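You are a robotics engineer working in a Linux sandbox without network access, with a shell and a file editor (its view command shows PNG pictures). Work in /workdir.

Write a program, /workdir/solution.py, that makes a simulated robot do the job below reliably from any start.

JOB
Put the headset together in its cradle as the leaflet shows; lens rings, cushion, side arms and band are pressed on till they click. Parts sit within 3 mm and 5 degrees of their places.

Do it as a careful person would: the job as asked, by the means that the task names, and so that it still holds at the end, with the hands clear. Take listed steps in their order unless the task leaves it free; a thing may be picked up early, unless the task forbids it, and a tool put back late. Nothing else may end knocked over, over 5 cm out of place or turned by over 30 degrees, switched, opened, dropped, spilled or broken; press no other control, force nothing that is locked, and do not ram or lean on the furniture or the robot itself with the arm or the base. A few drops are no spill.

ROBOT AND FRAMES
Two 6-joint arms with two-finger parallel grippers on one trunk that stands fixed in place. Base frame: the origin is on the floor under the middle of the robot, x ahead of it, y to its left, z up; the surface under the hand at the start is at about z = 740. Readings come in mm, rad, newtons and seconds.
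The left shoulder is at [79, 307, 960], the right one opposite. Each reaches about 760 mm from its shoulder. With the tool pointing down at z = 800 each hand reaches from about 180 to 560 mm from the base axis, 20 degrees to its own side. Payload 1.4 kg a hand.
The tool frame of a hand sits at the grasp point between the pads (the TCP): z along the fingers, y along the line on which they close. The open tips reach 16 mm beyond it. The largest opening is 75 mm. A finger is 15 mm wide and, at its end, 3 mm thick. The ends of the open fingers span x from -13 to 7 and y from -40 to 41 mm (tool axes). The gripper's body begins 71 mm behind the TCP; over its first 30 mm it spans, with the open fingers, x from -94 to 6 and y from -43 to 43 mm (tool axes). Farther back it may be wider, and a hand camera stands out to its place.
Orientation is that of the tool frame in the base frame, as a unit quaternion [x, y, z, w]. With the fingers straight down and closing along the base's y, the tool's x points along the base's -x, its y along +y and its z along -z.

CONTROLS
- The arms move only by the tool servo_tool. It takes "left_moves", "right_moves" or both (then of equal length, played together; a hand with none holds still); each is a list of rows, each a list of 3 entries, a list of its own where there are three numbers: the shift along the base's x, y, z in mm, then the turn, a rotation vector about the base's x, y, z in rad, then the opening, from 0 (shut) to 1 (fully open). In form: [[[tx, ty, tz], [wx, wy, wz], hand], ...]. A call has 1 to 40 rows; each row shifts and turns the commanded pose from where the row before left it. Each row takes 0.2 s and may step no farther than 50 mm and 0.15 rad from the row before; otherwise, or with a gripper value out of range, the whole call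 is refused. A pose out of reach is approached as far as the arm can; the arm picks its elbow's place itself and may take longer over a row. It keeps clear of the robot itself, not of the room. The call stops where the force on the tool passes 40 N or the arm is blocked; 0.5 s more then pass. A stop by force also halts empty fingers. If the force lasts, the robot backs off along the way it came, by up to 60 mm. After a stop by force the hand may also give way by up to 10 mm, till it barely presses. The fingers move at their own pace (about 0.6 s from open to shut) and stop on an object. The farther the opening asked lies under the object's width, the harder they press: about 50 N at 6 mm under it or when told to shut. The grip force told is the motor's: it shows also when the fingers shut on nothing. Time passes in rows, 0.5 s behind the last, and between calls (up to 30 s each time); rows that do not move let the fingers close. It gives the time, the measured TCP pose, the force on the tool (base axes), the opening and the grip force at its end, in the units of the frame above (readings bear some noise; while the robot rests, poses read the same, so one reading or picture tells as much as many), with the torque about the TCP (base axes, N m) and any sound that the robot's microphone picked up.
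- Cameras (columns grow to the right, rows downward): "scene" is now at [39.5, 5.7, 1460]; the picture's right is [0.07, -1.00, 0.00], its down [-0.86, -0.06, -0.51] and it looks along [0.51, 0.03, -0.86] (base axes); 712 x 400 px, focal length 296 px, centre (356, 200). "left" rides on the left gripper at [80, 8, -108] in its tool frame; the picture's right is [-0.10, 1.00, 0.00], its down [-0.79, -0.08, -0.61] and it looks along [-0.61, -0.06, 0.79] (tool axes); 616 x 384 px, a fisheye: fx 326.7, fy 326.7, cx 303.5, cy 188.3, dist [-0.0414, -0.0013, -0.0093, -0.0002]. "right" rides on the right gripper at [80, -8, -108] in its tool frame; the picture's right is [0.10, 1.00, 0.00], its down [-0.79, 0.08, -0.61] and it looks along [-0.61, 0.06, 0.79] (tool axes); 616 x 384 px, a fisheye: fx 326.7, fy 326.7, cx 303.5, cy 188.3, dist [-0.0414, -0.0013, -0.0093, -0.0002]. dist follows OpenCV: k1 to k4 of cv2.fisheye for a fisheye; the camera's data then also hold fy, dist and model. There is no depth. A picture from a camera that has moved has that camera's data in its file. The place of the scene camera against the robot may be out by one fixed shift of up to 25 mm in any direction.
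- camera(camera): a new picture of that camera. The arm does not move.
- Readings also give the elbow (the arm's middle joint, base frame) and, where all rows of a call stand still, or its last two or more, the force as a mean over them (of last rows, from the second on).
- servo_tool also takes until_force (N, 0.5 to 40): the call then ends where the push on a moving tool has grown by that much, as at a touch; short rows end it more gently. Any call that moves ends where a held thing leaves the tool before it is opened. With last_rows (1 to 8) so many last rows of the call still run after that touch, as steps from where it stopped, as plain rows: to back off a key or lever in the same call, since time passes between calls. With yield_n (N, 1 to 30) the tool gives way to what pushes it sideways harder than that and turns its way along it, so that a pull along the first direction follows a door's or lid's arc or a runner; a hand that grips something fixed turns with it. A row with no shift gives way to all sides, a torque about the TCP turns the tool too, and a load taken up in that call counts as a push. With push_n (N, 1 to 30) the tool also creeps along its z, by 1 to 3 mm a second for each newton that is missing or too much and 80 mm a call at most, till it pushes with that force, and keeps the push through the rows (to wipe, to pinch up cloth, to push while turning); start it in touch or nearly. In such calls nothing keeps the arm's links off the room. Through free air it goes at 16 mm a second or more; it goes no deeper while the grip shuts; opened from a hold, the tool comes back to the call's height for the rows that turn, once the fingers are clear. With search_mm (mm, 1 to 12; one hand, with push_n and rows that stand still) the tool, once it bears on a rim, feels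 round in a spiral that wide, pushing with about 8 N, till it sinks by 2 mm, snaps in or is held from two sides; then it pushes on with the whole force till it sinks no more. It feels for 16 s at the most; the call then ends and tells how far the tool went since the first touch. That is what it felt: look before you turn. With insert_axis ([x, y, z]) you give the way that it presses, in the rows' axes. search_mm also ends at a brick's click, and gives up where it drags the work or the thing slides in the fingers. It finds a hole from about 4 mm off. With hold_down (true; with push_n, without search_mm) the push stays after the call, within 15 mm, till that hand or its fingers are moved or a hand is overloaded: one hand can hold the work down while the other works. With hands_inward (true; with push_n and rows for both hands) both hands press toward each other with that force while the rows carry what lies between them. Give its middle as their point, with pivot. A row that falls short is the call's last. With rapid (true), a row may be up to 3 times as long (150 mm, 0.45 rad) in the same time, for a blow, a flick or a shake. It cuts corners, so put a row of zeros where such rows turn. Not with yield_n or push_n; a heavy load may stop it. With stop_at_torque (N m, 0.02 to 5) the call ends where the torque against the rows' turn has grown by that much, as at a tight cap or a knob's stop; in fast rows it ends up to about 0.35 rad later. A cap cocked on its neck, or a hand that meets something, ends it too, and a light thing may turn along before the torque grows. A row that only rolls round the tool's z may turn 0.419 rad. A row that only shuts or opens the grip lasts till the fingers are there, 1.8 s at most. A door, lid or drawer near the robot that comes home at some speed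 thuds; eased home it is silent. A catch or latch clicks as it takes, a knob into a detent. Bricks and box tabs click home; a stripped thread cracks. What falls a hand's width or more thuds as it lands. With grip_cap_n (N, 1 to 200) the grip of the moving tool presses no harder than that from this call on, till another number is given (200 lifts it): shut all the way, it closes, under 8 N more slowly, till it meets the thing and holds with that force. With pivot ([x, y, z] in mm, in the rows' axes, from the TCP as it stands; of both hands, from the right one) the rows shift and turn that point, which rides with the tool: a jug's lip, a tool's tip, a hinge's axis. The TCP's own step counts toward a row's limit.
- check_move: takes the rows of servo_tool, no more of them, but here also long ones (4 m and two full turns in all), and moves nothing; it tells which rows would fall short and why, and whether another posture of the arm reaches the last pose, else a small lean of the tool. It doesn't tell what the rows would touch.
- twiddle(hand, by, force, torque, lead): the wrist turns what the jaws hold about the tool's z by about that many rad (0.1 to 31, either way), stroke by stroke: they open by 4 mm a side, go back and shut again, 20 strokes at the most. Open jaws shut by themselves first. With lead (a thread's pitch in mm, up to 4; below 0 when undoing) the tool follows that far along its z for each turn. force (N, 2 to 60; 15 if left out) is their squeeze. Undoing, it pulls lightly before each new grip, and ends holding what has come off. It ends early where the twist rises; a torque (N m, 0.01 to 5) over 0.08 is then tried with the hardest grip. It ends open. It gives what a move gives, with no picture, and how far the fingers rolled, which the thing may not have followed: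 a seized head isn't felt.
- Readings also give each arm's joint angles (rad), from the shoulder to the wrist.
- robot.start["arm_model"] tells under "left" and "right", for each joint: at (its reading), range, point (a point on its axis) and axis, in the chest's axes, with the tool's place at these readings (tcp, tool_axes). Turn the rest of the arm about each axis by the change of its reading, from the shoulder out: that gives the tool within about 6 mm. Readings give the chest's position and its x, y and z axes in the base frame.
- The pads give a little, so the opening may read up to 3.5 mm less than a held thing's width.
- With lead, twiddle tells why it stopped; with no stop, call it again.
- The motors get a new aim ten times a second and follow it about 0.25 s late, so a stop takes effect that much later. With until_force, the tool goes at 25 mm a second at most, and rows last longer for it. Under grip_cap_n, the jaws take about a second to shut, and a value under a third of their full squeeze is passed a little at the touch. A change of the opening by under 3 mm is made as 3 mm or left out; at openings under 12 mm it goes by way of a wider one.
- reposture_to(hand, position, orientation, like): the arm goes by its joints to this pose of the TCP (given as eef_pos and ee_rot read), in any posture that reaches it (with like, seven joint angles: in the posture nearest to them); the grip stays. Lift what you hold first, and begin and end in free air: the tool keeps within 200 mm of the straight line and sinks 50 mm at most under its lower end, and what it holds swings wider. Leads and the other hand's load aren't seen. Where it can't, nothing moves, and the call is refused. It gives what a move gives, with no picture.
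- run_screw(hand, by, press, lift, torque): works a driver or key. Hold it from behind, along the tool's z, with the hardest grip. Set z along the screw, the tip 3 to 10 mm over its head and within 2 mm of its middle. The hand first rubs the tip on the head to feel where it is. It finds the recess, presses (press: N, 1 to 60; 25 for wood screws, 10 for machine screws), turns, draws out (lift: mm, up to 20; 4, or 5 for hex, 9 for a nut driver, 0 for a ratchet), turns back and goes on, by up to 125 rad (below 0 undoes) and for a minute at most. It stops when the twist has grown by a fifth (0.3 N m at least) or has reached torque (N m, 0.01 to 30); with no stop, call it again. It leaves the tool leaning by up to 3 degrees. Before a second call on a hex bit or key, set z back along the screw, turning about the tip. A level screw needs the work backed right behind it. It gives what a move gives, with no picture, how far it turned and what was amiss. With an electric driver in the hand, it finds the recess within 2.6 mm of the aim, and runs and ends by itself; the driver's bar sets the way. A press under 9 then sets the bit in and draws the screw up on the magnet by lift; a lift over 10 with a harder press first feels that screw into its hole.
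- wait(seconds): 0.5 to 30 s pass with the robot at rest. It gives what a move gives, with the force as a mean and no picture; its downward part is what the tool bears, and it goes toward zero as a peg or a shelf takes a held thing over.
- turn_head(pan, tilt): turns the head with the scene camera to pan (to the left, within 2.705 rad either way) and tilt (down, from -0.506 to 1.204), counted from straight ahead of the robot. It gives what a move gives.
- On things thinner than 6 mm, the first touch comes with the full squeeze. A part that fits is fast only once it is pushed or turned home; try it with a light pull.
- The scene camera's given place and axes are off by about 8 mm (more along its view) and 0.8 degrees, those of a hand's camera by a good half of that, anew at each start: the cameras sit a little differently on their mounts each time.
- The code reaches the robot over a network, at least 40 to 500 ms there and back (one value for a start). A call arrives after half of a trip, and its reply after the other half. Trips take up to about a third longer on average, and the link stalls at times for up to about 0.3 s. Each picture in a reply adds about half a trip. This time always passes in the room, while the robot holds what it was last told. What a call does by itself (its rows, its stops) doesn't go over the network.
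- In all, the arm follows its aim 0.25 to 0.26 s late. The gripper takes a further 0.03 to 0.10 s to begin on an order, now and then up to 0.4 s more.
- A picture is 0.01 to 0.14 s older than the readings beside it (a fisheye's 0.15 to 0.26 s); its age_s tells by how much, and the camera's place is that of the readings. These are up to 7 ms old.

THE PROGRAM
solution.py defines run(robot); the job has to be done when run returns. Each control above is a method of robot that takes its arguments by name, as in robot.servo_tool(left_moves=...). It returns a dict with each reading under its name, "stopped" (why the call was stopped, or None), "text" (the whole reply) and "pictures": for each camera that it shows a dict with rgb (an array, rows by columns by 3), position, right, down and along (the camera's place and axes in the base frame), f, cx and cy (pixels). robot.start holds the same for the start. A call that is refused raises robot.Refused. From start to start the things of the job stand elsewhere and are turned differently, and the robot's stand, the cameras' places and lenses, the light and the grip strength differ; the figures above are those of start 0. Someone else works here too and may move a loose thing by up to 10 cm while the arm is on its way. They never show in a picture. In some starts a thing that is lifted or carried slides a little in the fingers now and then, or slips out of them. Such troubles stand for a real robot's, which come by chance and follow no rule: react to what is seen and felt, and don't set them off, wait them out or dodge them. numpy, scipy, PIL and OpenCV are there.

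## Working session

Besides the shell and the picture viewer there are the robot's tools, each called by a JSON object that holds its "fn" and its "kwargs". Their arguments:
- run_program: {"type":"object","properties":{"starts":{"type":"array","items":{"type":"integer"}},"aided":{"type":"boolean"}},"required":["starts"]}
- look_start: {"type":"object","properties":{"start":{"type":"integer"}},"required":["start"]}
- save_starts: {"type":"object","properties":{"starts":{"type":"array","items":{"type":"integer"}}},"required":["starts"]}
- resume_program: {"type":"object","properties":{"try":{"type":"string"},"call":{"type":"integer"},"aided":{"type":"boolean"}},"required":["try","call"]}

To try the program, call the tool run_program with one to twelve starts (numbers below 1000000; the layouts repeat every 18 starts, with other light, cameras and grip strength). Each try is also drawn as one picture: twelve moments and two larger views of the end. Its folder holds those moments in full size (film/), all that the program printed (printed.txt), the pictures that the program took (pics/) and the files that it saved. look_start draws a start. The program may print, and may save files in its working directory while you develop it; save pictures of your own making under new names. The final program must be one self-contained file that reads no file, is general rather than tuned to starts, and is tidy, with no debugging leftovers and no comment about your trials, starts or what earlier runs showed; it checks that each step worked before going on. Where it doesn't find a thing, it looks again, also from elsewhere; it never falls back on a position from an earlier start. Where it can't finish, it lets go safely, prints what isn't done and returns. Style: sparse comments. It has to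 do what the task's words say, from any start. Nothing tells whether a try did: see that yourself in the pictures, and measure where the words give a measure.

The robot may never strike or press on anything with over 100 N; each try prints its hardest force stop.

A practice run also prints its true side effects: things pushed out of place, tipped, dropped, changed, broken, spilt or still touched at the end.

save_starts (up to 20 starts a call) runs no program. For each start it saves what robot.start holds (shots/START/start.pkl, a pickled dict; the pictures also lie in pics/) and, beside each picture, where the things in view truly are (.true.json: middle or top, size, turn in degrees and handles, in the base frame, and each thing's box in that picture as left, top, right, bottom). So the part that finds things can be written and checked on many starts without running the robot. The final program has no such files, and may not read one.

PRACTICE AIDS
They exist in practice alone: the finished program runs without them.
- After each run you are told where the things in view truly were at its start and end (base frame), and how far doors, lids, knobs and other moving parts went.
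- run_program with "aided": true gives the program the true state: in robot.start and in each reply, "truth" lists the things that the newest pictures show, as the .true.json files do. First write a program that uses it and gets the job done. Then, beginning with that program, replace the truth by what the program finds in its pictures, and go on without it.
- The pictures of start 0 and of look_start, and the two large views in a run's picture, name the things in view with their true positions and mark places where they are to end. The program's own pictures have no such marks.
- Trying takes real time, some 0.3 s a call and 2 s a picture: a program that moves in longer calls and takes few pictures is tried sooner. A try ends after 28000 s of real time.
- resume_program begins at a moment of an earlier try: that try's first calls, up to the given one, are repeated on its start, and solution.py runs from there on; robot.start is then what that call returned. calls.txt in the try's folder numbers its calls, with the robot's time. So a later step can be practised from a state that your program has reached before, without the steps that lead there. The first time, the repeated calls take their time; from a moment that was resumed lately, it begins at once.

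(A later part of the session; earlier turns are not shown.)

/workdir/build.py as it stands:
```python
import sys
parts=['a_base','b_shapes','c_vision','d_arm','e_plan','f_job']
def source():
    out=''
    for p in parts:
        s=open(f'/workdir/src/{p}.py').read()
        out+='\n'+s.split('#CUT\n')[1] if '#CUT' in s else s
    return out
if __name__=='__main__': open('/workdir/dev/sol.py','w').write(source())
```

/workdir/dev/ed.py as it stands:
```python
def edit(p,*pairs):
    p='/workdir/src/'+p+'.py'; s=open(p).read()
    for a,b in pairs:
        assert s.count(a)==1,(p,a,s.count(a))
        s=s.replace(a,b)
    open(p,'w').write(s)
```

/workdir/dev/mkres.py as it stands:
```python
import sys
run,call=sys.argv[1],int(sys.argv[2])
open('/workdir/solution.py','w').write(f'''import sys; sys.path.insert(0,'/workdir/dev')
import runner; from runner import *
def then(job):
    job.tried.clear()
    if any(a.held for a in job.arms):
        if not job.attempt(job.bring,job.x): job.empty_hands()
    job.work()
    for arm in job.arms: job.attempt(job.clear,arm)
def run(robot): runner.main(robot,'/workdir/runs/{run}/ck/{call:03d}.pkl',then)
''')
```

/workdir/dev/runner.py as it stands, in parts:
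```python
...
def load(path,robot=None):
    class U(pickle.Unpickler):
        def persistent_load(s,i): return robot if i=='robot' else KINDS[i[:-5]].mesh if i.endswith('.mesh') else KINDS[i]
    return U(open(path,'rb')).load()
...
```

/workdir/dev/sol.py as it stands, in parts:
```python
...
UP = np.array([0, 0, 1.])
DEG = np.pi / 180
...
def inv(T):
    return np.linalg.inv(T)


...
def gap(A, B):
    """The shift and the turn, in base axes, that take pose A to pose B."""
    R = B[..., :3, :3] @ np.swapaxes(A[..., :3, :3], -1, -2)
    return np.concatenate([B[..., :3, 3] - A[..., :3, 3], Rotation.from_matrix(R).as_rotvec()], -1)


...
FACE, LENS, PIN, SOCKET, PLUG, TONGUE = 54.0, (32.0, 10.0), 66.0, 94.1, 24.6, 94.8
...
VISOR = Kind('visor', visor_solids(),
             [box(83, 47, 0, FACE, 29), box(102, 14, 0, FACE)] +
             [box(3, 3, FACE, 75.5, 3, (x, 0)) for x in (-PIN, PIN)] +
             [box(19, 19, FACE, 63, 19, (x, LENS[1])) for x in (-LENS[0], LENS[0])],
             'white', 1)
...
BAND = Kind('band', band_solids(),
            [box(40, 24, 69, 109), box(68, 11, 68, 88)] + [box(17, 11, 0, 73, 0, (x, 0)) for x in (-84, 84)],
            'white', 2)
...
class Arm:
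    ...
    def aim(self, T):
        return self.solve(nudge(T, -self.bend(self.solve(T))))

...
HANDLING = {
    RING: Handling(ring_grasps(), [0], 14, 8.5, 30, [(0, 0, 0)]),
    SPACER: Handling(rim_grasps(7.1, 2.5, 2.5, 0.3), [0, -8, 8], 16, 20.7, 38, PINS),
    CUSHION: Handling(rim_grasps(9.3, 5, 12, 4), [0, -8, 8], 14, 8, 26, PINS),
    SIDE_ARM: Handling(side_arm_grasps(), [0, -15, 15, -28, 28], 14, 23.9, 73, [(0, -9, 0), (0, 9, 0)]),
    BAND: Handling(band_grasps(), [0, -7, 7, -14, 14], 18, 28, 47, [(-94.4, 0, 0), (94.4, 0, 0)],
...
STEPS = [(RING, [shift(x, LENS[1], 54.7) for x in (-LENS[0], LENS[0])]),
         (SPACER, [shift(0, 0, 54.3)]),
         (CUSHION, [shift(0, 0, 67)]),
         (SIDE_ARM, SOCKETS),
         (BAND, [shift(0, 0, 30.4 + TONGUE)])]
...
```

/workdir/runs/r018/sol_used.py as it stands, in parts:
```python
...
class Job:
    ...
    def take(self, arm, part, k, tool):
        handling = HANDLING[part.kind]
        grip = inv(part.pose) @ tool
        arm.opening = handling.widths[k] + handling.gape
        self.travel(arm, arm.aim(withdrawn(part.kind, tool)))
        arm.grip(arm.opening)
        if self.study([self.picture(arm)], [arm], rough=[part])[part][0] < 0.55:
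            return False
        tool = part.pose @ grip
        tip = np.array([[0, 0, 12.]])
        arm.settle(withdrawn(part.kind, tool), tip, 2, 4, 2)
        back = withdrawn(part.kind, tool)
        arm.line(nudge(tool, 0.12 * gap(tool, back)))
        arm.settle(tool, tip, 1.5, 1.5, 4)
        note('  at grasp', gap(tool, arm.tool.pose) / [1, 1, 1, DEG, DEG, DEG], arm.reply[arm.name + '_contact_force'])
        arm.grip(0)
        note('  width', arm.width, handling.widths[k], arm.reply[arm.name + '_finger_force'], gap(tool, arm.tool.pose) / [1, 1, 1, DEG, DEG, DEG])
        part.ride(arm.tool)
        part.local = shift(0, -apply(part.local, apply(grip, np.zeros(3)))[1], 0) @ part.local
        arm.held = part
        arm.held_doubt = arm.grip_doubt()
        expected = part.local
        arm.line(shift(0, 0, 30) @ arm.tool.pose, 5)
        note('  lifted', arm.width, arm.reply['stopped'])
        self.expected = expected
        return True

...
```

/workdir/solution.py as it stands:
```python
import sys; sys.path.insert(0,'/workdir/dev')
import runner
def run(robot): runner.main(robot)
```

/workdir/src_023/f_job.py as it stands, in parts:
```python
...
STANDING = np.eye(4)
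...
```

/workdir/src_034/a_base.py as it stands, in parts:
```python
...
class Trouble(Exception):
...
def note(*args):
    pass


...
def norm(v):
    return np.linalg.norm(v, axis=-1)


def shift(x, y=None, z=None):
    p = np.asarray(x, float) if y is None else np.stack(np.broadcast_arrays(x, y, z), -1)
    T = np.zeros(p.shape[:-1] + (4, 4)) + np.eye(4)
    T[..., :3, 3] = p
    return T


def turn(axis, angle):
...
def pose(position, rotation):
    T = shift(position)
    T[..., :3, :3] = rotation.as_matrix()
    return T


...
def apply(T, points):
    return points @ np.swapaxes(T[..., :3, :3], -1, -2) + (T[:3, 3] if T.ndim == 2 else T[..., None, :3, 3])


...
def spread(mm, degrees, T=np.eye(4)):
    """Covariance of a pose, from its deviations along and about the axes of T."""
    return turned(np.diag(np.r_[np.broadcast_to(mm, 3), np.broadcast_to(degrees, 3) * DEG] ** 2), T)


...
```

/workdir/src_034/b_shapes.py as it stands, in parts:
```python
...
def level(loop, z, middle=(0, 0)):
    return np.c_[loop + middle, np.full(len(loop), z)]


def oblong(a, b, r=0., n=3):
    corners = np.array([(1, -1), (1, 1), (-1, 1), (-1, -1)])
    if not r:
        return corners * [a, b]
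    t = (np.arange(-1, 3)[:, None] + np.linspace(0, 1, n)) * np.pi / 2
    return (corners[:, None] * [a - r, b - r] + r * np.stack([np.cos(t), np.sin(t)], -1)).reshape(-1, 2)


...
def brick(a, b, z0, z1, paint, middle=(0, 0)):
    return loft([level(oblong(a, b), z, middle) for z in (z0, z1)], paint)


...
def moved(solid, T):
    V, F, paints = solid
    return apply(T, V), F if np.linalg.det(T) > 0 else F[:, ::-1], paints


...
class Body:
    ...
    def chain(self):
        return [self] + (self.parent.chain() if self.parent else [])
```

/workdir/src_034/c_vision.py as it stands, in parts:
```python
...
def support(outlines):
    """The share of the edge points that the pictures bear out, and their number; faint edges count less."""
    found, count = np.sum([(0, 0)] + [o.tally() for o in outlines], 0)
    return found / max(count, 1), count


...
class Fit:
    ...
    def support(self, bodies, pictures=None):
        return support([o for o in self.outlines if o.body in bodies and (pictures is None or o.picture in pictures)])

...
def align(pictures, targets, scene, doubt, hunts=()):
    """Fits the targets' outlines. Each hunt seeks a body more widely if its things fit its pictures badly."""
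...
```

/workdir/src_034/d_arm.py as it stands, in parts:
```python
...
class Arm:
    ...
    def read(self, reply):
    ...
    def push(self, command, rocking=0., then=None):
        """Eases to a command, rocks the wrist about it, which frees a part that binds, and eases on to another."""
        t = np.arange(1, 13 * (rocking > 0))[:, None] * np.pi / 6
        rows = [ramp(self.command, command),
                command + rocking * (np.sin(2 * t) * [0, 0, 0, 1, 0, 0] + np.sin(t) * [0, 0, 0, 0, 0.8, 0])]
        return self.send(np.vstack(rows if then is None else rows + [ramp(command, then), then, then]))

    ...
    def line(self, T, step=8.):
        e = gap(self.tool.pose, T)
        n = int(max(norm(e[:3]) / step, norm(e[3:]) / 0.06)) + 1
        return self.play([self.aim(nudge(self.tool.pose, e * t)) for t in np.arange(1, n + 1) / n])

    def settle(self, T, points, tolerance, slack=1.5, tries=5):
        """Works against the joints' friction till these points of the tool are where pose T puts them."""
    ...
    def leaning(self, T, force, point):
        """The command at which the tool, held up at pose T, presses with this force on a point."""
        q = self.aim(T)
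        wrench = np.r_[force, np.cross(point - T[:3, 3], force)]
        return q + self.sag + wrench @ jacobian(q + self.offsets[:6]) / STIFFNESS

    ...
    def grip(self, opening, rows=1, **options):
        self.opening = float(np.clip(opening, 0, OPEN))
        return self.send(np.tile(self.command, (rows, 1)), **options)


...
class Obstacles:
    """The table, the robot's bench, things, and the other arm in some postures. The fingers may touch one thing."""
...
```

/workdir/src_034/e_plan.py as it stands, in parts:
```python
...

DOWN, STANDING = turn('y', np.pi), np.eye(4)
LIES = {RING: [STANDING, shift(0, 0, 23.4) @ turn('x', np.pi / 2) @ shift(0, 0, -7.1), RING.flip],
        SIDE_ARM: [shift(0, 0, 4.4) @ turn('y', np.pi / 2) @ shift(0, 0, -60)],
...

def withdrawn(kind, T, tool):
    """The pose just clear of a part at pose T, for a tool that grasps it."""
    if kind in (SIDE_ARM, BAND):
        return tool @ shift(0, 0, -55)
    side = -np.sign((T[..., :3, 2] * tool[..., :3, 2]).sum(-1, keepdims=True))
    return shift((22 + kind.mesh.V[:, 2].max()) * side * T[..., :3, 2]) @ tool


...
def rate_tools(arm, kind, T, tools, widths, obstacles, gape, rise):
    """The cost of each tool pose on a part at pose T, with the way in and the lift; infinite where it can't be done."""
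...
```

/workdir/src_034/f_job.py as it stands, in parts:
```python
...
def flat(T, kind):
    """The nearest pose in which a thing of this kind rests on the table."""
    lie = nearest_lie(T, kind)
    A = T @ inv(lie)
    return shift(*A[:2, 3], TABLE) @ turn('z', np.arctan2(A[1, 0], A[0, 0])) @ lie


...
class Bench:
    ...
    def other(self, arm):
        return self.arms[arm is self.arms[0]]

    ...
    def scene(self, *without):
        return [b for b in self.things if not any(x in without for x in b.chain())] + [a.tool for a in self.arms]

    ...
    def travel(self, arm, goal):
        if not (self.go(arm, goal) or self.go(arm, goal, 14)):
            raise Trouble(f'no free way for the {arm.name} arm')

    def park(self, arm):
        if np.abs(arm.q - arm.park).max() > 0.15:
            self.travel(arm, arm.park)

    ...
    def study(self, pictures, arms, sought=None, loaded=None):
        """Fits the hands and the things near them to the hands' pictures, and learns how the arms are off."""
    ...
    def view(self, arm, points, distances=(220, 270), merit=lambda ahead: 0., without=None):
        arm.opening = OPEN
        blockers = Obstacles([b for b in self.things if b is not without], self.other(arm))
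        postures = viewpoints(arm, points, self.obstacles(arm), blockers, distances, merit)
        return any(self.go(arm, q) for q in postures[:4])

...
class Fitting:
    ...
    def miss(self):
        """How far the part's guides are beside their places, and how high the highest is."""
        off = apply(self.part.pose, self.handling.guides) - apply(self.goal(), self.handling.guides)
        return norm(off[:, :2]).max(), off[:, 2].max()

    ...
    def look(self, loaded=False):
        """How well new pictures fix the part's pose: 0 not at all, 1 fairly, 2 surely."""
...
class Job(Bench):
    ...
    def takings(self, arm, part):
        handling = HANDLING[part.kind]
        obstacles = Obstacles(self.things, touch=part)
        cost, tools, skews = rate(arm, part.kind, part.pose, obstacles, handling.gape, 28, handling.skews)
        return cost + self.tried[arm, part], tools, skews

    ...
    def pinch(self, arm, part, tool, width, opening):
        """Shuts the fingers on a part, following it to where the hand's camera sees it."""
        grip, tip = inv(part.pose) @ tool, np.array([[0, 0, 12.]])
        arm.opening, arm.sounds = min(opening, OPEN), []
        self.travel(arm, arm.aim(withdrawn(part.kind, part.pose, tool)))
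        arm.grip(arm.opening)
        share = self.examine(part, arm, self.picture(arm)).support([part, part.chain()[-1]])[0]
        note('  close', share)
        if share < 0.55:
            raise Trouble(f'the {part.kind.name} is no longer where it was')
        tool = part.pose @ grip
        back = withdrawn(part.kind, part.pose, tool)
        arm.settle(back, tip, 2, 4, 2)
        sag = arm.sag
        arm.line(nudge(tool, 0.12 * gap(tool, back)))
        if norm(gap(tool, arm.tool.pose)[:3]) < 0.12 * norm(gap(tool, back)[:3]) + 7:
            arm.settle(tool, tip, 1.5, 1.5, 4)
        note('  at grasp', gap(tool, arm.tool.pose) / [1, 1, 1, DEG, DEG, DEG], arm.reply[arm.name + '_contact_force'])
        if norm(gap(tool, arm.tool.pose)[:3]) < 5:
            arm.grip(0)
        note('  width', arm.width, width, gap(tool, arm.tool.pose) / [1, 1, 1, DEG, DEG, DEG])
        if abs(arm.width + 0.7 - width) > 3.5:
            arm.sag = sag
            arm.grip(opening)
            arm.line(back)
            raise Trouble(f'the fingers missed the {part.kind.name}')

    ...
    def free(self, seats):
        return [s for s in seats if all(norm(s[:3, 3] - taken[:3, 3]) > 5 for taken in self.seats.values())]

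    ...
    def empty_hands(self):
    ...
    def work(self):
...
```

```bash
cd /workdir && python3 - <<'E'
import sys; sys.path.insert(0,'/workdir/dev'); from ed import edit
edit('b_shapes',("brick(3.5, 9, 0, PLUG, 'black')","brick(2.95, 8.9, 0, PLUG, 'black')"))
edit('f_job',
("""        force, last = 2, np.inf
        for _ in range(6):
            seen = self.look(loaded=True)
            beside, height = self.miss()
            if not seen or beside > (3.5 if height > self.engage - 6 else 6) or height > self.engage - 1.2:
                return False
            if height < 3:
                return True
            force += 3 * (height > last - 2)
            if force > 8:
                return False
""","""        force, last, inside = 2, np.inf, False
        for _ in range(6):
            seen = self.look(loaded=True)
            beside, height = self.miss()
            inside = inside or beside < 3 and height < self.engage - 5
            entering = seen and beside < (3.5 if height > self.engage - 6 else 6) and height < self.engage - 1.2
            if not inside and not entering:
                return False
            if height < 3:
                return True
            force += 3 * (height > last - 2)
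            if force > 8:
                break
"""),
("""                if height < 3 or height > before - 3:
                    break
        return False
""","""                if height < 3 or height > before - 3:
                    break
        return inside
"""),
("""    def refind(self, picture, part, spots):""",'''    def visor_sits(self):
        """Whether the visor lies in its cradle. If it has ridden up on a stop, finds how it lies there."""
        arm = min((arm for arm in self.arms if not arm.held), key=lambda arm: norm(self.visor.middle - arm.tool.pose[:3, 3]))
        if not self.other(arm).held:
            self.park(self.other(arm))
        visor, doubt = self.visor, spread([4, 4, 3], [1.5, 2.5, 1.5], self.cradle.pose)
        riders, wish = [b for b in self.things if visor in b.chain()], self.cradle.pose[:3, :3] @ [0, 0.8, -0.6]
        for _ in range(2):
            if self.view(arm, apply(self.cradle.pose, FEET), (260, 310), lambda ahead: 8 * ahead @ wish):
                picture, last = self.picture(arm), visor.local
                for body, wide, things in ((arm.tool, 3 * arm.doubt(), [self.cradle]), (visor, doubt, riders)):
                    align([picture], things, self.scene(), {body: wide}, [(body, wide, [picture], things)])
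                fit = self.study([picture], [arm], {visor: doubt})
                sure = min(fit.support([self.cradle])[0], fit.support(riders)[0]) > 0.55
                rise = (apply(visor.local, FEET) - FEET)[:, 2].max()
                note('  visor', sure, rise, gap(np.eye(4), visor.local) / [1, 1, 1, DEG, DEG, DEG])
                if not sure or rise < 3.5:
                    visor.local = last if not sure else np.eye(4)
                if sure:
                    return rise < 3.5
            wish = apply(turn('z', 0.7 * arm.sign), wish)
        raise Trouble('the visor could not be made out')

    def refind(self, picture, part, spots):'''),
("""HEAD_VIEWS =""","""FEET = level(oblong(100, 45), 16.5)
HEAD_VIEWS ="""),
("""    def put_down(self, arm, place):""",'''    def reseat(self):
        """Takes the finished headset by its band and lets it down into the cradle."""
        band, handling = next(b for b in self.things if b.kind is BAND), HANDLING[BAND]
        options = [(cost + extra, arm, tool, width) for arm in self.arms for cost, tool, skew, extra, width
                   in zip(*self.takings(arm, band), handling.costs, handling.widths) if not skew]
        cost, arm, tool, width = min(options, key=lambda option: option[0])
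        if np.isinf(cost):
            raise Trouble('no way to take the headset')
        self.park(self.other(arm))
        self.pinch(arm, band, tool, width, width + handling.gape)
        home, sag = self.cradle.pose @ inv(self.visor.pose) @ arm.tool.pose, arm.sag
        arm.settle(shift(0, 0, 13) @ home, apply(inv(home) @ self.cradle.pose, FEET), 1.5, 3)
        note('  hanging', gap(home, arm.tool.pose) / [1, 1, 1, DEG, DEG, DEG], arm.reply[arm.name + '_contact_force'])
        arm.line(home, 2)
        arm.sag = sag
        arm.push(arm.leaning(home, -4 * UP, home[:3, 3]), 0.02, arm.leaning(home, -0.5 * UP, home[:3, 3]))
        note('  home', gap(home, arm.tool.pose) / [1, 1, 1, DEG, DEG, DEG], arm.reply[arm.name + '_contact_force'])
        self.visor.local = np.eye(4)
        arm.grip(width + handling.gape)
        arm.line(withdrawn(BAND, band.pose, arm.tool.pose), 6)

    def check(self):
        for attempt in range(4):
            if self.visor_sits():
                return
            if attempt < 3:
                self.attempt(self.reseat)
        raise Trouble('the visor does not lie flat in the cradle')

    def put_down(self, arm, place):'''),
("""        for arm in self.arms:
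            for _ in range(2):
                if arm.held and arm.width > 0.45 * arm.held_width:
""","""        for arm in self.arms:
            if arm.held and arm.width > 0.45 * arm.held_width:
                self.attempt(self.visor_sits)
            for _ in range(2):
                if arm.held and arm.width > 0.45 * arm.held_width:
"""),
("""        job.work()
    for arm in job.arms:
        job.attempt(job.clear, arm)
    left = [kind.name for kind, seats in STEPS for _ in job.free(seats)]
    print('Not put on: ' + ', '.join(left) if left else 'The headset is together.')""",
"""        job.work()
    left = [kind.name for kind, seats in STEPS for _ in job.free(seats)]
    done = not left and job.attempt(job.check)
    for arm in job.arms:
        job.attempt(job.clear, arm)
    if left:
        print('Not put on: ' + ', '.join(left))
    else:
        print('The headset is together' + (' in its cradle.' if done else ', but may not sit right in its cradle.'))"""))
E
python3 build.py; ls runs/034_start87/ck | tr '\n' ' '; sed -i 's/^    job.work()$/    job.work(); job.attempt(job.check)/' dev/mkres.py; python3 dev/mkres.py 034_start87 $(ls runs/034_start87/ck | tail -1 | cut -c1-3); cat solution.py
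```

```text
022.pkl 031.pkl 057.pkl 068.pkl 086.pkl 096.pkl 115.pkl 128.pkl 146.pkl 156.pkl 312.pkl 333.pkl 352.pkl 366.pkl 389.pkl 400.pkl import sys; sys.path.insert(0,'/workdir/dev')
import runner; from runner import *
def then(job):
    job.tried.clear()
    if any(a.held for a in job.arms):
        if not job.attempt(job.bring,job.x): job.empty_hands()
    job.work(); job.attempt(job.check)
    for arm in job.arms: job.attempt(job.clear,arm)
def run(robot): runner.main(robot,'/workdir/runs/034_start87/ck/400.pkl',then)
```

```bash
cd /workdir && python3 - <<'E'
import sys; sys.path.insert(0,'/workdir/dev'); from ed import edit
edit('f_job',
("""                if not sure or rise < 3.5:
                    visor.local = last if not sure else np.eye(4)
                if sure:
                    return rise < 3.5
""","""                if sure and rise < 3.5:
                    visor.pose = flat(visor.pose, VISOR)
                if sure:
                    return rise < 3.5
                visor.local = last
"""))
E
python3 build.py
```

```text
(no output)
```

{"fn": "resume_program", "kwargs": {"try": "034_start87", "call": 400}}

```text
start 87: the program ran to its end; ended at 1197 s after 89 calls; force stops 0; side effects: none; picture: runs/035_start87/film.png
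truly, at the start (base frame, mm): spacer frame middle [370.0, 372.0, 746.0], turned -175.0 degrees; lens ring middle [333.0, 193.0, 747.0], turned 153.0 degrees; side arm middle [496.0, -71.0, 807.0], turned 12.0 degrees; lens ring middle [365.0, -26.0, 747.0], turned 84.0 degrees; side arm middle [540.0, -62.0, 807.0], turned 12.0 degrees; face cushion middle [396.0, 540.0, 754.0], turned -139.0 degrees; battery band middle [560.0, -268.0, 798.0], turned 149.0 degrees; headset visor middle [500.0, 170.0, 783.0], turned -90.0 degrees; slotted block middle [518.0, -66.0, 752.0], turned 12.0 degrees; band rest middle [529.0, -192.0, 751.0], turned 2.0 degrees; leaflet middle [714.0, 165.0, 873.0], turned -83.0 degrees
truly, at the end (base frame, mm): spacer frame middle [499.0, 166.0, 804.0], turned -90.0 degrees; lens ring middle [509.0, 134.0, 807.0], turned -26.0 degrees; side arm middle [499.0, 74.0, 840.0], turned 90.0 degrees; lens ring middle [509.0, 198.0, 804.0], turned 83.0 degrees; side arm middle [499.0, 262.0, 831.0], turned 89.0 degrees; face cushion middle [499.0, 167.0, 824.0], turned -90.0 degrees; battery band middle [499.0, 172.0, 923.0], turned -90.0 degrees
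the visor does not lie flat in the cradle
```

```bash
cd /workdir && W=230 ./nv 035_start87 424 'find|checkpoint|hunt|fallen|watching|lean' | cut -c1-230
```

```text
[424] heard snap
[425] opened [1.5 -3.8 5 -0.5 -0.6 -0.4]
[429] study {cradle: 0.82/273, visor: 0.67/108, spacer: 0.83/104, cushio: 0.79/490, band: 0.83/118, side a: 0.20/13} [0.1 0.1 0.2 -0 0.1 -0 ]
[429] visor True 9.20 [-8.3 -1 4 -0.6 2.7 -1.7]
[432] study {band: 0.93/89} [-2.5 5.1 2.5 1.6 0.2 0.2]
[432] close 0.67
[432] settle [2.5 -7.2 -3.6] [-1.1 -2.7 2.8 4.9 -1.1 5.3]
[433] settle [-0.4 -2.1 -5.6] [-1.9 -2.7 6.2 6.1 -1.1 6.7]
[434] settle [1.6 -1 -0.6] [-1.9 -1.5 4 8.4 -1.1 8.5]
[435] settle [-2.2 6.3 -9.4] [-0.1 -0.3 8.8 8.3 -4.2 8.7]
[436] settle [-1.1 0.1 -3.8] [0.6 0.9 10.7 8.3 -4.5 8.6]
[437] settle [-0.2 2.7 3 ] [0.6 1.3 8.2 8.3 -4.5 8.6]
[438] settle [-0.4 0.1 -3 ] [1.3 1.3 11.3 5.6 -4.5 8.8]
[439] settle [-1.1 0.3 -2.8] [1.3 1.3 14.4 2.8 -4.9 8.8]
[439] at grasp [1.1 -0.3 2.8 0.1 -0.3 0 ] [0.6, -0.3, 0.9]
[440] width 41.40 42.60 [1.1 -0.3 2.8 0.1 -0.3 0 ]
[440] settle [0.8 -7.3 9 ] [1.3 1.3 14.4 2.8 -4.9 8.8]
[441] settle [-0.7 -1.1 6.5] [0.5 -2 10.7 8.3 -5.7 4.6]
[442] settle [-1.7 7.8 8.2] [1.6 -5.3 10.9 1.3 0.3 -0.3]
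[443] settle [-0.1 3.9 5.7] [0.8 -7.1 10.9 -2.1 6.3 -2.9]
[444] settle [-1.9 7.2 6.4] [2 -8.8 10 -7 13 -5.5]
[445] settle [0.6 5.8 6.8] [1.2 -10.5 9.1 -12.8 20.6 -8 ]
[445] hanging [0.3 -1.4 6.2 -1.2 0.2 -0.7] [-3.0, -3.1, -5.7]
[447] home [-0.3 2.8 2.1 0.1 -0.2 0 ] [-3.9, -2.4, -2.4]
[451] study {cradle: 0.89/319, visor: 0.56/89, spacer: 0.91/88, cushio: 0.94/291, band: 0.88/143, side a: 0.30/11} [0.3 -0.1 0.1 0 0.1 0 ]
[451] visor True 8.48 [6.4 -2 3 -0.9 -2.7 0.4]
[454] study {band: 0.84/96} [1.7 -0.1 -0.2 0.7 -0.1 0.1]
[454] close 0.83
[454] settle [-1.2 0.4 -0.9] [-0.5 -0.2 3.5 -5.1 1 -0.1]
[455] settle [-1 6.2 -2.7] [0.2 -0.4 3.1 -2 0.2 2.1]
[456] settle [-0.5 -0.1 -0.3] [0.6 -0.1 1.4 1.5 -0.3 2.8]
[456] at grasp [0.4 0.1 0.2 0.3 -0.1 0 ] [-4.3, -3.1, -0.5]
[457] width 41.40 42.60 [0.4 0.5 1.2 0.3 0.1 0.1]
[457] settle [2 5.6 10 ] [0.6 -0.1 1.4 1.5 -0.3 2.8]
[458] settle [-1 3.7 6.3] [0.2 -4.8 6.9 -8.5 4.4 -2.6]
[459] settle [0.3 3.2 7 ] [0.2 -9.5 11.5 -18.1 9 -8 ]
[460] settle [-1.1 3.9 6.7] [0.7 -13.1 12.5 -22.5 13.7 -10.6]
[461] settle [0.4 3.1 6.7] [0.7 -16.6 13.6 -26.9 18.3 -12.4]
[462] settle [0.1 2.4 5.3] [0.7 -16.5 7.8 -24.5 23 -13.4]
[462] hanging [0.2 -0.8 7.7 -0.5 0.1 -0.5] [5.0, 3.4, -0.5]
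[464] home [-0.3 1.8 3.9 -0.1 -0.1 -0.5] [-2.3, 0.6, 0.9]
[468] study {cradle: 0.86/320, visor: 0.42/87, spacer: 0.90/88, cushio: 0.93/292, band: 0.86/145, side a: 0.26/11} [0.4 -0.1 0.2 0 0.2 0 ]
[468] visor True 8.42 [6.9 -1.7 2.8 -1.1 -2.8 0 ]
[471] study {band: 0.90/94} [1.5 0 -0.1 0.6 -0 0 ]
[471] close 0.90
[471] settle [-1.1 -0.6 -1.6] [-0.3 -1.1 2.7 -1.2 -0.8 1.8]
[472] settle [-1.6 4.5 -3.7] [0.4 -4.2 6.8 3.3 -4.4 4.1]
[473] settle [-0.2 -1.5 -1.1] [-0.1 -5.5 10.4 2.5 -4.4 5.7]
[474] settle [-0.6 0 1.7] [-0.1 -6.5 9.5 2.5 -4.4 4.8]
[475] settle [-2 1.3 -0.2] [-0.1 -7.4 12.3 -0.3 -4.4 4.8]
[476] settle [0.1 -1.1 0.4] [-0.6 -8.4 12.9 0.7 -4.4 4.8]
[476] at grasp [-0.1 1.1 -0.4 0.1 -0.1 0.1] [4.5, 2.1, 0.5]
[477] width 41.40 42.60 [-0.5 1.2 0.1 0.3 -0.2 0.2]
[477] settle [1.6 6.2 10.2] [-0.6 -8.4 12.9 0.7 -4.4 4.8]
[478] settle [-1.1 6.6 8 ] [0.3 -12.8 16.2 -8.6 2.3 1.7]
[479] settle [0.8 4.8 7.9] [-0.4 -14.4 13 -12.4 9.1 -1.3]
[480] settle [0.1 6.3 7.8] [-0.4 -15.9 9.9 -16.2 15 -3.2]
[481] settle [2 4.6 7.8] [-1 -17.5 6.8 -20 20.9 -5 ]
[482] settle [1.5 4.8 6.7] [-1 -19.1 4.9 -24.5 25.2 -6.9]
[482] hanging [0.4 -1.5 6.3 -0.9 0.5 -0.5] [0.4, 1.7, -4.1]
[484] home [0.1 1.6 2.9 -0.1 0 -0.8] [0.1, 1.7, -0.1]
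[488] study {cradle: 0.87/321, visor: 0.48/90, spacer: 0.92/88, cushio: 0.93/292, band: 0.86/145, side a: 0.32/10} [0.4 -0.1 0.2 0 0.2 0 ]
[488] visor True 8.13 [6.8 -1.8 2.4 -1.4 -2.7 -0.2]
[488] TROUBLE the visor does not lie flat in the cradle 
[489] end 1338s real, 17s cpu
```

```bash
cd /workdir && python3 - <<'E'
import sys,re; sys.path.insert(0,'/workdir/dev'); from ed import edit
s=open('/workdir/src/f_job.py').read()
a=s.index("    def reseat(self):"); b=s.index("    def put_down(self, arm, place):")
s=s[:a]+'''    def reseat(self):
        """Pushes the visor off the stop that it rests on, with the fingertips, so that it drops into the cradle."""
        wall = max(WALLS, key=lambda T: gap(self.visor.local @ T, T)[:3] @ T[:3, 0])
        grips = np.array([wall @ turn('y', t * DEG) @ turn('z', roll * DEG) @ shift(0, 0, -16)
                          for t in range(100, 151, 10) for roll in range(0, 360, 45)])
        costs = [rate_tools(arm, BAND, None, self.visor.pose @ grips[None], np.zeros(len(grips)),
                            Obstacles(self.things, touch=self.visor), 0, 0)[0] for arm in self.arms]
        if np.isinf(np.min(costs)):
            raise Trouble('no way to push the visor')
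        i, k = np.unravel_index(np.argmin(costs), np.shape(costs))
        arm, tool, home = self.arms[i], self.visor.pose @ grips[k], self.cradle.pose @ grips[k]
        inward, back = (self.cradle.pose @ wall)[:3, 0], tool @ shift(0, 0, -55)
        self.park(self.other(arm))
        arm.opening = 0.
        self.travel(arm, arm.aim(back))
        self.study([self.picture(arm)], [arm])
        arm.settle(shift(-6 * inward) @ tool, TIP, 2, 2, 3)
        arm.push(arm.leaning(home, 6 * inward - UP, apply(home, TIP[0])), 0.01)
        note('  pushed', gap(home, arm.tool.pose) / [1, 1, 1, DEG, DEG, DEG], arm.reply[arm.name + '_contact_force'])
        arm.line(back, 6)

    def check_visor(self):
        for attempt in range(4):
            if self.visor_sits():
                return
            if attempt < 3:
                self.attempt(self.reseat)
        raise Trouble('the visor does not lie flat in the cradle')

'''+s[b:]
open('/workdir/src/f_job.py','w').write(s)
edit('f_job',
("job.attempt(job.check)","job.attempt(job.check_visor)"),
("grip, tip = inv(part.pose) @ tool, np.array([[0, 0, 12.]])","grip = inv(part.pose) @ tool"),
("arm.settle(back, tip, 2, 4, 2)","arm.settle(back, TIP, 2, 4, 2)"),
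("arm.settle(tool, tip, 1.5, 1.5, 4)","arm.settle(tool, TIP, 1.5, 1.5, 4)"),
)
edit('e_plan',
("DOWN, STANDING = turn('y', np.pi), np.eye(4)\n","DOWN, STANDING, TIP = turn('y', np.pi), np.eye(4), np.array([[0, 0, 12.]])\n"),
("""

def withdrawn(kind, T, tool):""","""
# Places on the visor's wall that a finger may push, with x pointing inward.
WALLS = [shift(x, y, 44) @ turn('z', a * DEG) for x, y, a in
         [(-102, 0, 0), (102, 0, 180), (-45, -46, 90), (45, -46, 90), (-45, 46, 270), (45, 46, 270)]]


def withdrawn(kind, T, tool):"""))
E
python3 build.py; sed -i 's/job.attempt(job.check)/job.attempt(job.check_visor)/' dev/mkres.py; python3 dev/mkres.py 034_start87 400
```

```text
(no output)
```

{"fn": "resume_program", "kwargs": {"try": "034_start87", "call": 400}}

```text
start 87: the program ran to its end; ended at 1117 s after 38 calls; force stops 0; side effects: none; picture: runs/036_start87/film.png
truly, at the start (base frame, mm): spacer frame middle [370.0, 372.0, 746.0], turned -175.0 degrees; lens ring middle [333.0, 193.0, 747.0], turned 153.0 degrees; side arm middle [496.0, -71.0, 807.0], turned 12.0 degrees; lens ring middle [365.0, -26.0, 747.0], turned 84.0 degrees; side arm middle [540.0, -62.0, 807.0], turned 12.0 degrees; face cushion middle [396.0, 540.0, 754.0], turned -139.0 degrees; battery band middle [560.0, -268.0, 798.0], turned 149.0 degrees; headset visor middle [500.0, 170.0, 783.0], turned -90.0 degrees; slotted block middle [518.0, -66.0, 752.0], turned 12.0 degrees; band rest middle [529.0, -192.0, 751.0], turned 2.0 degrees; leaflet middle [714.0, 165.0, 873.0], turned -83.0 degrees
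truly, at the end (base frame, mm): spacer frame middle [499.0, 168.0, 800.0], turned -90.0 degrees; lens ring middle [509.0, 137.0, 802.0], turned -26.0 degrees; side arm middle [499.0, 75.0, 832.0], turned 90.0 degrees; lens ring middle [509.0, 201.0, 802.0], turned 83.0 degrees; side arm middle [499.0, 263.0, 832.0], turned 89.0 degrees; face cushion middle [499.0, 169.0, 820.0], turned -90.0 degrees; battery band middle [499.0, 169.0, 919.0], turned -90.0 degrees
```

```bash
cd /workdir && W=200 ./nv 036_start87 425 'find|checkpoint|hunt|fallen|watching|lean' | cut -c1-200; python3 - <<'E'
import sys,re; sys.path.insert(0,'/workdir/dev'); from ed import edit
edit('f_job',
("""        for arm in self.arms:
            if arm.held and arm.width > 0.45 * arm.held_width:
                self.attempt(self.visor_sits)
            for _ in range(2):
""","""        for arm in self.arms:
            for _ in range(2):
"""),
("""    def clear(self, arm):""",'''    def recover(self):
        """Frees the hands after a step has failed, and sees to the visor, which a part in the hand may have moved."""
        shaken = any(arm.holding() for arm in self.arms) and not self.visor_sits()
        self.empty_hands()
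        if shaken:
            self.check_visor()

    def clear(self, arm):'''),
("                if arm.held and arm.width > 0.45 * arm.held_width:","                if arm.holding():"),
("""                        self.empty_hands()
            if self.free(seats):
                break
""","""                        self.attempt(self.recover) or self.empty_hands()
            if self.free(seats):
                break
"""))
edit('d_arm',
("            if self.held and self.width < 0.45 * self.held_width:","            if self.held and not self.holding():"),
("""    def forward(self, q):""","""    def holding(self):
        return self.held and self.width > 0.45 * self.held_width

    def forward(self, q):"""))
E
grep -n "def visor_sits" -A28 src/f_job.py
```

```text
[427] study {cradle: 0.89/314, visor: 0.66/114, spacer: 0.84/107, cushio: 0.81/467, band: 0.77/118, side a: 0.16/11} [0.2 -0.1 -0.1 0 0 0 ]
[427] visor True 9.07 [-9.6 -0.6 3.7 -0.4 2.9 -1.1]
[430] study {cradle: 0.67/206, visor: 0.78/119, spacer: 0.90/77, cushio: 0.88/373, band: 0.75/180, side a: 0.92/22, lens r: 0.78/15} [1 2.1 -1.5 0.5 -0 -0.6]
[430] settle [-0.4 -29.8 -44.4] [-0.6 6.4 -8.9 3.2 -0 1.2]
[431] settle [1 -1.5 3.5] [-1.5 5.3 -11.9 6.4 -1.6 2.4]
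[432] settle [2.3 -0 1.4] [-1.7 4.1 -13 4.4 -2.4 2.4]
[433] settle [-4.6 -2.6 -2 ] [-1.7 5.8 -9.6 8 -2.4 2.4]
[434] pushed [-1.7 -1.5 -4.4 -0.1 0.2 -0.3] [-2.6, 4.5, 0.6]
[437] study {cradle: 0.91/282, visor: 0.77/97, spacer: 0.89/81, cushio: 0.83/380, band: 0.80/51, side a: 0.59/19} [-0.8 0 -0.2 -0 -0.4 -0 ]
[437] visor True -0.35 [1 -1.3 -0.8 -0.5 -0 -0.1]
[438] end 159s real, 14s cpu
291:    def visor_sits(self):
292-        """Whether the visor lies in its cradle. If it has ridden up on a stop, finds how it lies there."""
293-        arm = min((arm for arm in self.arms if not arm.held), key=lambda arm: norm(self.visor.middle - arm.tool.pose[:3, 3]))
294-        if not self.other(arm).held:
295-            self.park(self.other(arm))
296-        visor, doubt = self.visor, spread([4, 4, 3], [1.5, 2.5, 1.5], self.cradle.pose)
297-        riders, wish = [b for b in self.things if visor in b.chain()], self.cradle.pose[:3, :3] @ [0, 0.8, -0.6]
298-        for _ in range(2):
299-            if self.view(arm, apply(self.cradle.pose, FEET), (260, 310), lambda ahead: 8 * ahead @ wish):
300-                picture, last = self.picture(arm), visor.local
301-                for body, wide, things in ((arm.tool, 3 * arm.doubt(), [self.cradle]), (visor, doubt, riders)):
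302-                    align([picture], things, self.scene(), {body: wide}, [(body, wide, [picture], things)])
303-                fit = self.study([picture], [arm], {visor: doubt})
304-                sure = min(fit.support([self.cradle])[0], fit.support(riders)[0]) > 0.55
305-                rise = (apply(visor.local, FEET) - FEET)[:, 2].max()
306-                note('  visor', sure, rise, gap(np.eye(4), visor.local) / [1, 1, 1, DEG, DEG, DEG])
307-                if sure and rise < 3.5:
308-                    visor.pose = flat(visor.pose, VISOR)
309-                if sure:
310-                    return rise < 3.5
311-                visor.local = last
312-            wish = apply(turn('z', 0.7 * arm.sign), wish)
313-        raise Trouble('the visor could not be made out')
314-
315-    def refind(self, picture, part, spots):
316-        """Looks for a part, or the block that it stands in, and moves it to where it shows."""
317-        if part.parent is self.visor:
318-            part.ride(None)
319-        body = part.parent or part
```

```bash
cd /workdir && python3 - <<'E'
import sys,re; sys.path.insert(0,'/workdir/dev'); from ed import edit
s=open('/workdir/src/f_job.py').read()
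a=s.index("    def visor_sits(self):"); b=s.index("    def refind(self, picture, part, spots):")
s=s[:a]+'''    def visor_raised(self):
        return (apply(self.visor.local, FEET) - FEET)[:, 2].max() > 3.5

    def visor_sits(self):
        """Whether the visor is seen to lie in its cradle. If it has ridden up on a stop, finds how it lies there."""
        visor, cradle = self.visor, self.cradle
        arm = min((arm for arm in self.arms if not arm.held), key=lambda arm: norm(visor.middle - arm.tool.pose[:3, 3]))
        if not self.other(arm).held:
            self.park(self.other(arm))
        riders, doubt = [b for b in self.things if visor in b.chain()], spread([4, 4, 3], [1.5, 2.5, 1.5], cradle.pose)
        for swing in (0, 0.7, -0.7):
            wish = (cradle.pose @ turn('z', swing))[:3, :3] @ [0, 0.8, -0.6]
            if not self.view(arm, apply(cradle.pose, FEET), (260, 310), lambda ahead: 8 * ahead @ wish):
                continue
            picture, last = self.picture(arm), visor.local
            for body, wide, things in ((arm.tool, 3 * arm.doubt(), [cradle]), (visor, doubt, riders)):
                align([picture], things, self.scene(), {body: wide}, [(body, wide, [picture], things)])
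            fit = self.study([picture], [arm], {visor: doubt})
            note('  visor', (apply(visor.local, FEET) - FEET)[:, 2].max(), gap(np.eye(4), visor.local) / [1, 1, 1, DEG, DEG, DEG])
            if min(fit.support([cradle])[0], fit.support(riders)[0]) < 0.55:
                visor.local = last
            elif self.visor_raised():
                break
            else:
                visor.pose = flat(visor.pose, VISOR)
                return True
        return False

'''+s[b:]
open('/workdir/src/f_job.py','w').write(s)
edit('f_job',
("""        for attempt in range(4):
            if self.visor_sits():
                return
            if attempt < 3:
                self.attempt(self.reseat)
        raise Trouble('the visor does not lie flat in the cradle')
""","""        for attempt in range(4):
            if self.visor_sits():
                return
            if self.visor_raised() and attempt < 3:
                self.attempt(self.reseat)
        raise Trouble('the visor was not seen to lie flat in the cradle')
"""),
("""        shaken = any(arm.holding() for arm in self.arms) and not self.visor_sits()
        self.empty_hands()
        if shaken:
            self.check_visor()
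""","""        if any(arm.holding() for arm in self.arms):
            self.attempt(self.visor_sits)
        self.empty_hands()
        if self.visor_raised():
            self.attempt(self.check_visor)
"""),
("self.attempt(self.recover) or self.empty_hands()","self.recover()"))
E
sed -i 's/: job.empty_hands()/: job.recover()/' dev/mkres.py; sed -i 's/self.empty_hands()/self.recover()/' dev/runner.py; python3 build.py; python3 dev/mkres.py 034_start87 156
```

```text
(no output)
```

{"fn": "resume_program", "kwargs": {"try": "034_start87", "call": 156}}

```text
start 87: the program ran to its end; ended at 595 s after 92 calls; force stops 0; side effects: none; picture: runs/037_start87/film.png
truly, at the start (base frame, mm): spacer frame middle [370.0, 372.0, 746.0], turned -175.0 degrees; lens ring middle [333.0, 193.0, 747.0], turned 153.0 degrees; side arm middle [496.0, -71.0, 807.0], turned 12.0 degrees; lens ring middle [365.0, -26.0, 747.0], turned 84.0 degrees; side arm middle [540.0, -62.0, 807.0], turned 12.0 degrees; face cushion middle [396.0, 540.0, 754.0], turned -139.0 degrees; battery band middle [560.0, -268.0, 798.0], turned 149.0 degrees; headset visor middle [500.0, 170.0, 783.0], turned -90.0 degrees; slotted block middle [518.0, -66.0, 752.0], turned 12.0 degrees; band rest middle [529.0, -192.0, 751.0], turned 2.0 degrees; leaflet middle [714.0, 165.0, 873.0], turned -83.0 degrees
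truly, at the end (base frame, mm): spacer frame middle [500.0, 169.0, 800.0], turned -91.0 degrees; lens ring middle [509.0, 137.0, 802.0], turned -27.0 degrees; side arm middle [498.0, 75.0, 832.0], turned 89.0 degrees; lens ring middle [511.0, 201.0, 802.0], turned 82.0 degrees; side arm middle [502.0, 263.0, 832.0], turned 89.0 degrees; face cushion middle [500.0, 169.0, 820.0], turned -91.0 degrees; battery band middle [500.0, 169.0, 919.0], turned -91.0 degrees
```

```bash
cd /workdir && ./nv 037_start87 0 'settle|find|lifted|checkpoint|hunt|fallen|lean|study' | cut -c1-140 | head -60; echo ----; ./nv 034_start89 120 'settle|find|lifted|checkpoint|hunt|lean|study|watching|lookouts' | grep -n -B12 -A8 -E "missed|not found" | cut -c1-140
```

```text
[157] lookouts 23 [10 1 3 5] [3.2 3.3 4 4 ]
[158] watching [266.2 65.8 188.7]
[160] seen [-1.2 -1.6 72.6 -0 1 0.1] 0.52/77 0.85/82 blur 0.81 [-2.9 -0.5 1.6 0.1 0.6 0 ]
[163] seen [-1.4 -0.8 31.3 0.1 0.7 -0.2] 0.58/68 0.72/38 blur 1.16 [0.4 0.1 -0.6 0.1 0.3 0.1]
[165] before [0.1 -0.9 28.1 0.1 -0.1 -0.1]
[169] seen [-1.1 -0.2 14.5 -0.2 0.3 0.1] 0.48/59 0.80/31 blur 1.28 [0.3 0 -0.3 0 0.3 0 ]
[173] seen [-1.1 -0.4 1.5 -0.4 0.4 -0.2] 0.31/49 0.66/23 blur 1.43 [0.3 0 -0.3 0 0.3 0 ]
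[174] heard snap
[175] opened [-1.6 -0.9 0.4 -0.2 0.2 -0.1]
[179] refound slotted block [-0.8 -4.1 -2 ]
[179] side arm right 3.11 63 0 direct
[182] close 0.88
[185] at grasp [-0.1 0.4 -0.6 -0 -0.1 -0.1] [-3.6, -2.5, 1.5]
[186] width 23.20 24.10 [0.3 0.2 -0.2 -0 -0.2 -0.2]
[188] lookouts 36 [5 8 1 0] [0.1 0.6 1 1.3]
[189] watching [-74.7 -223.7 229.8]
[191] seen [-1.1 1.6 71.5 0.2 -0.4 -1.5] 0.70/113 0.67/82 blur 0.84 [1 -1.4 0.9 1.1 -0.3 -0.2]
[195] seen [-0.1 0.4 32.3 -0.1 -0.2 -0.1] 0.78/80 0.68/85 blur 0.76 [-0.2 0.1 0.9 0.4 -0.2 0.1]
[199] before [-2 0.2 27 -0.1 0.3 0.1]
[203] seen [-0.2 0.1 16.2 0.1 0.2 0.2] 0.78/110 0.78/77 blur 0.79 [0 0.3 0.1 -0.7 0 -0.2]
[207] seen [0.2 0 1.2 -0.2 0 0.7] 0.81/99 0.78/60 blur 0.88 [-0.1 0.1 0.2 -0.4 -0.1 -0.2]
[208] heard snap
[209] opened [-0.6 0.7 -0.3 -0.1 0.2 0 ]
[213] refound band [0.3 -1.7 -1.5]
[213] band right 4.78 27 0 direct
[216] close 0.88
[220] at grasp [-0.8 0.2 0.1 0 -0.4 0.3] [1.3, 1.6, -0.3]
[221] width 41.40 42.60 [-0.8 -0.1 0.2 -0 -0.4 0.2]
[223] lookouts 36 [16 20 2 34] [14.7 15.1 15.1 15.8]
[224] watching [-272.9 -71.1 120.9]
[226] seen [1.6 -1.7 43.2 0.4 1.3 -0.3] 0.76/85 0.83/152 blur 1.80 [0.1 -0.4 1.1 0.1 -0.5 -0.3]
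[231] seen [-0.6 -1.6 31 0 1.1 -0.2] 0.77/86 0.77/155 blur 1.56 [-0.1 0.2 0.1 -0.1 -0.1 0.1]
[233] before [-0.2 -0.5 31.3 -0.2 0.3 -0.1]
[237] seen [-0 -0.3 23.7 -0 -0.6 0.1] 0.81/82 0.77/169 blur 1.74 [0 0.1 -0 -0 -0.1 0 ]
[241] seen [-0.2 0.8 2.2 -0.5 -0.7 0.1] 0.81/83 0.74/153 blur 2.29 [-0.1 0.2 0.1 -0.1 -0 0.1]
[242] heard snap
[243] opened [1.2 1.5 6.2 0.5 -0.8 0.1]
[247] visor 0.15 [1.5 -1.3 -0.5 -0.5 -0.2 -1.7]
[248] end 662s real, 42s cpu
----
1-[121] close 0.88
2-[123] at grasp [0.1 -0.2 16.9 0.1 -0.1 -0.2] [-0.2, 0.2, 6.0]
3-[123] width 23.20 9.30 [0.1 -0.2 16.9 0.1 -0.1 -0.2]
4:[125] TROUBLE the fingers missed the cushion 
5-[127] refound cushion [56.5 -18.3 0.9]
6-[127] cushion left 3.14 3 0 direct
7-[130] close 0.90
8-[133] at grasp [0.7 0.4 0.8 0.1 0.1 -0.1] [-0.2, 0.3, 1.0]
9-[134] width 9.90 9.30 [0.5 -0 0.1 0.2 0 -0.2]
10-[139] seen [4.4 1.2 29.2 -1 -1.9 0.6] 0.84/412 0.90/294 blur 0.47 [-1.5 0.9 -1 -1.2 -2.1 -0.5]
11-[143] seen [-0.4 1.9 15.6 0.1 0.2 0.1] 0.78/416 0.85/372 blur 0.40 [0.1 0 -0.1 0 0 0 ]
12-[146] before [0.1 0.3 11.7 -0.1 0.1 0.1]
--
67-[294] fallen band 0.26 0.05 220 [808.2 -118 811.4] [-0.8 0.2 -0.6]
68-[294] fallen band 0.26 0.03 200 [808.2 -118 811.4] [0.8 0.2 0.6]
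69-[294] fallen band 0.26 0.05 171 [802.8 -126.6 826.2] [-0.9 0.3 -0.4]
70-[294] fallen band 0.26 0.04 152 [802.8 -126.6 826.2] [0.9 0.3 0.4]
71-[294] fallen band 0.25 0.05 248 [812.1 -119 802 ] [0.6 0.8 -0.2]
72-[294] fallen band 0.25 0.09 136 [812.1 -119 802 ] [-0.6 0.8 0.2]
73-[294] fallen band 0.25 0.04 291 [807.5 -127.8 813.8] [0.7 -0.5 -0.6]
74-[294] fallen band 0.25 0.05 200 [807.5 -127.8 813.8] [-0.7 -0.5 0.6]
75-[294] FOUND 0.09 [812.1 -119 802 ] [-0.6 0.8 0.2] True
76-[325] fallen band 0.52 0.12 610 [584.7 -484.4 794.8] [0.1 -0 -1 ]
77-[325] fallen band 0.52 0.08 507 [584.7 -484.4 794.8] [-0.1 -0 1 ]
78-[325] FOUND 0.12 [584.7 -484.4 794.8] [0.1 -0 -1 ] True
79:[325] TROUBLE the band was not found 
80-[337] fallen band 0.51 0.84 701 [608.4 -506.9 762.7] [-0 -1 -0]
81-[337] fallen band 0.51 0.05 649 [611.8 -504.3 760.7] [0 -1 -0.1]
82-[337] fallen band 0.50 0.08 641 [582.8 -487.4 796.3] [0.2 -0 -1 ]
83-[337] fallen band 0.50 0.04 474 [582.8 -487.4 796.3] [-0.2 -0 1 ]
84-[337] FOUND 0.84 [608.4 -506.9 762.7] [-0 -1 -0] False
85-[337] band right 10.74 58 0.12 direct
86-[340] close 0.78
87-[346] at grasp [-1.2 0.8 -1.4 0.2 0.3 0.1] [-3.5, 1.4, -0.8]
```

```bash
cd /workdir && ./nv 034_start89 262 'settle|find|lifted|checkpoint|hunt|lean|study' | cut -c1-140 | head -24; ls runs/034_start89/fa; cat dev/fa.py; python3 - <<'E'
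import pickle
f=open('/workdir/runs/034_start89/calls.pkl','rb'); pickle.load(f); n=0
while True:
    try: name,kw,r=pickle.load(f)
    except EOFError: break
    n+=1
    if 274<=n<=284 and name=='servo_tool':
        k=[k for k in kw if 'moves' in k][0]; s=k[:-6]
        print(n,s,len(kw[k]),r[s+'_eef_pos'],r[s+'_width'],r['stopped'],r.get('heard'))
E
```

```text
[262] seen [-0.6 -0.6 1.8 -1.1 0.3 0.5] 0.87/104 0.77/13 blur 0.94 [0 0.1 -0.1 0.3 0.2 0.3]
[263] heard snap
[264] opened [0.3 0.2 0.3 -0.4 -0.1 0 ]
[268] refound band [-4.8 3 -2 ]
[268] band right 3.97 27 0 direct
[271] close 0.94
[274] at grasp [-0 0.9 -0.3 -0.2 -0.1 -0.2] [-2.2, -0.8, 1.3]
[275] width 41.40 42.60 [0.3 0.3 -1.1 -0.1 -0.1 -0.2]
[277] !! right [] stopped in row 8 (right hand): the held thing left the tool; the commanded pose is now the measured one 0
[277] TROUBLE the band slipped out of the fingers 
[294] fallen band 0.26 0.05 220 [808.2 -118 811.4] [-0.8 0.2 -0.6]
[294] fallen band 0.26 0.03 200 [808.2 -118 811.4] [0.8 0.2 0.6]
[294] fallen band 0.26 0.05 171 [802.8 -126.6 826.2] [-0.9 0.3 -0.4]
[294] fallen band 0.26 0.04 152 [802.8 -126.6 826.2] [0.9 0.3 0.4]
[294] fallen band 0.25 0.05 248 [812.1 -119 802 ] [0.6 0.8 -0.2]
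[294] fallen band 0.25 0.09 136 [812.1 -119 802 ] [-0.6 0.8 0.2]
[294] fallen band 0.25 0.04 291 [807.5 -127.8 813.8] [0.7 -0.5 -0.6]
[294] fallen band 0.25 0.05 200 [807.5 -127.8 813.8] [-0.7 -0.5 0.6]
[294] FOUND 0.09 [812.1 -119 802 ] [-0.6 0.8 0.2] True
[325] fallen band 0.52 0.12 610 [584.7 -484.4 794.8] [0.1 -0 -1 ]
[325] fallen band 0.52 0.08 507 [584.7 -484.4 794.8] [-0.1 -0 1 ]
[325] FOUND 0.12 [584.7 -484.4 794.8] [0.1 -0 -1 ] True
[325] TROUBLE the band was not found 
[337] fallen band 0.51 0.84 701 [608.4 -506.9 762.7] [-0 -1 -0]
285.pkl
294.pkl
318.pkl
325.pkl
331.pkl
337.pkl
# fa.py scale cols RUN:call ... : the pictures of a search
import sys,glob; sys.path.insert(0,'/workdir/dev')
from runner import *
sc=float(sys.argv[1]); cols=int(sys.argv[2]); ims=[]
for n in sys.argv[3:]:
    run,c=n.split(':')
    for p in load(f'/workdir/runs/{run}/fa/{int(c):03d}.pkl')[1]:
        im=p.data['rgb'][...,::-1]; im=im[::-1,::-1] if p.k is not None else im
        im=cv2.resize(np.ascontiguousarray(im),None,fx=sc,fy=sc,interpolation=cv2.INTER_AREA); cv2.putText(im,n[4:],(5,20),0,0.6,(0,255,255),2); ims.append(im)
H=max(i.shape[0] for i in ims); W=max(i.shape[1] for i in ims)
S=np.zeros((H*((len(ims)+cols-1)//cols),W*cols,3),np.uint8)
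for i,im in enumerate(ims): S[i//cols*H:i//cols*H+im.shape[0],i%cols*W:i%cols*W+im.shape[1]]=im
cv2.imwrite('/workdir/pics/s.png',S)
274 right 1 [398.1, -380.2, 826.5] 60.8 None None
275 right 1 [398.8, -381.0, 826.2] 41.4 None None
276 right 7 [400.1, -381.9, 860.5] 41.4 None None
277 right 20 [525.0, -259.9, 916.2] 0.0 stopped in row 8 (right hand): the held thing left the tool; the commanded pose is now the measured one None
278 right 1 [524.9, -260.3, 916.3] 59.3 None None
279 right 10 [485.4, -290.8, 937.4] 59.3 None None
280 right 18 [404.8, -276.9, 915.0] 74.9 None None
282 right 11 [475.6, -389.8, 998.7] 74.9 None None
284 right 29 [493.2, -177.8, 939.6] 74.9 None None
```

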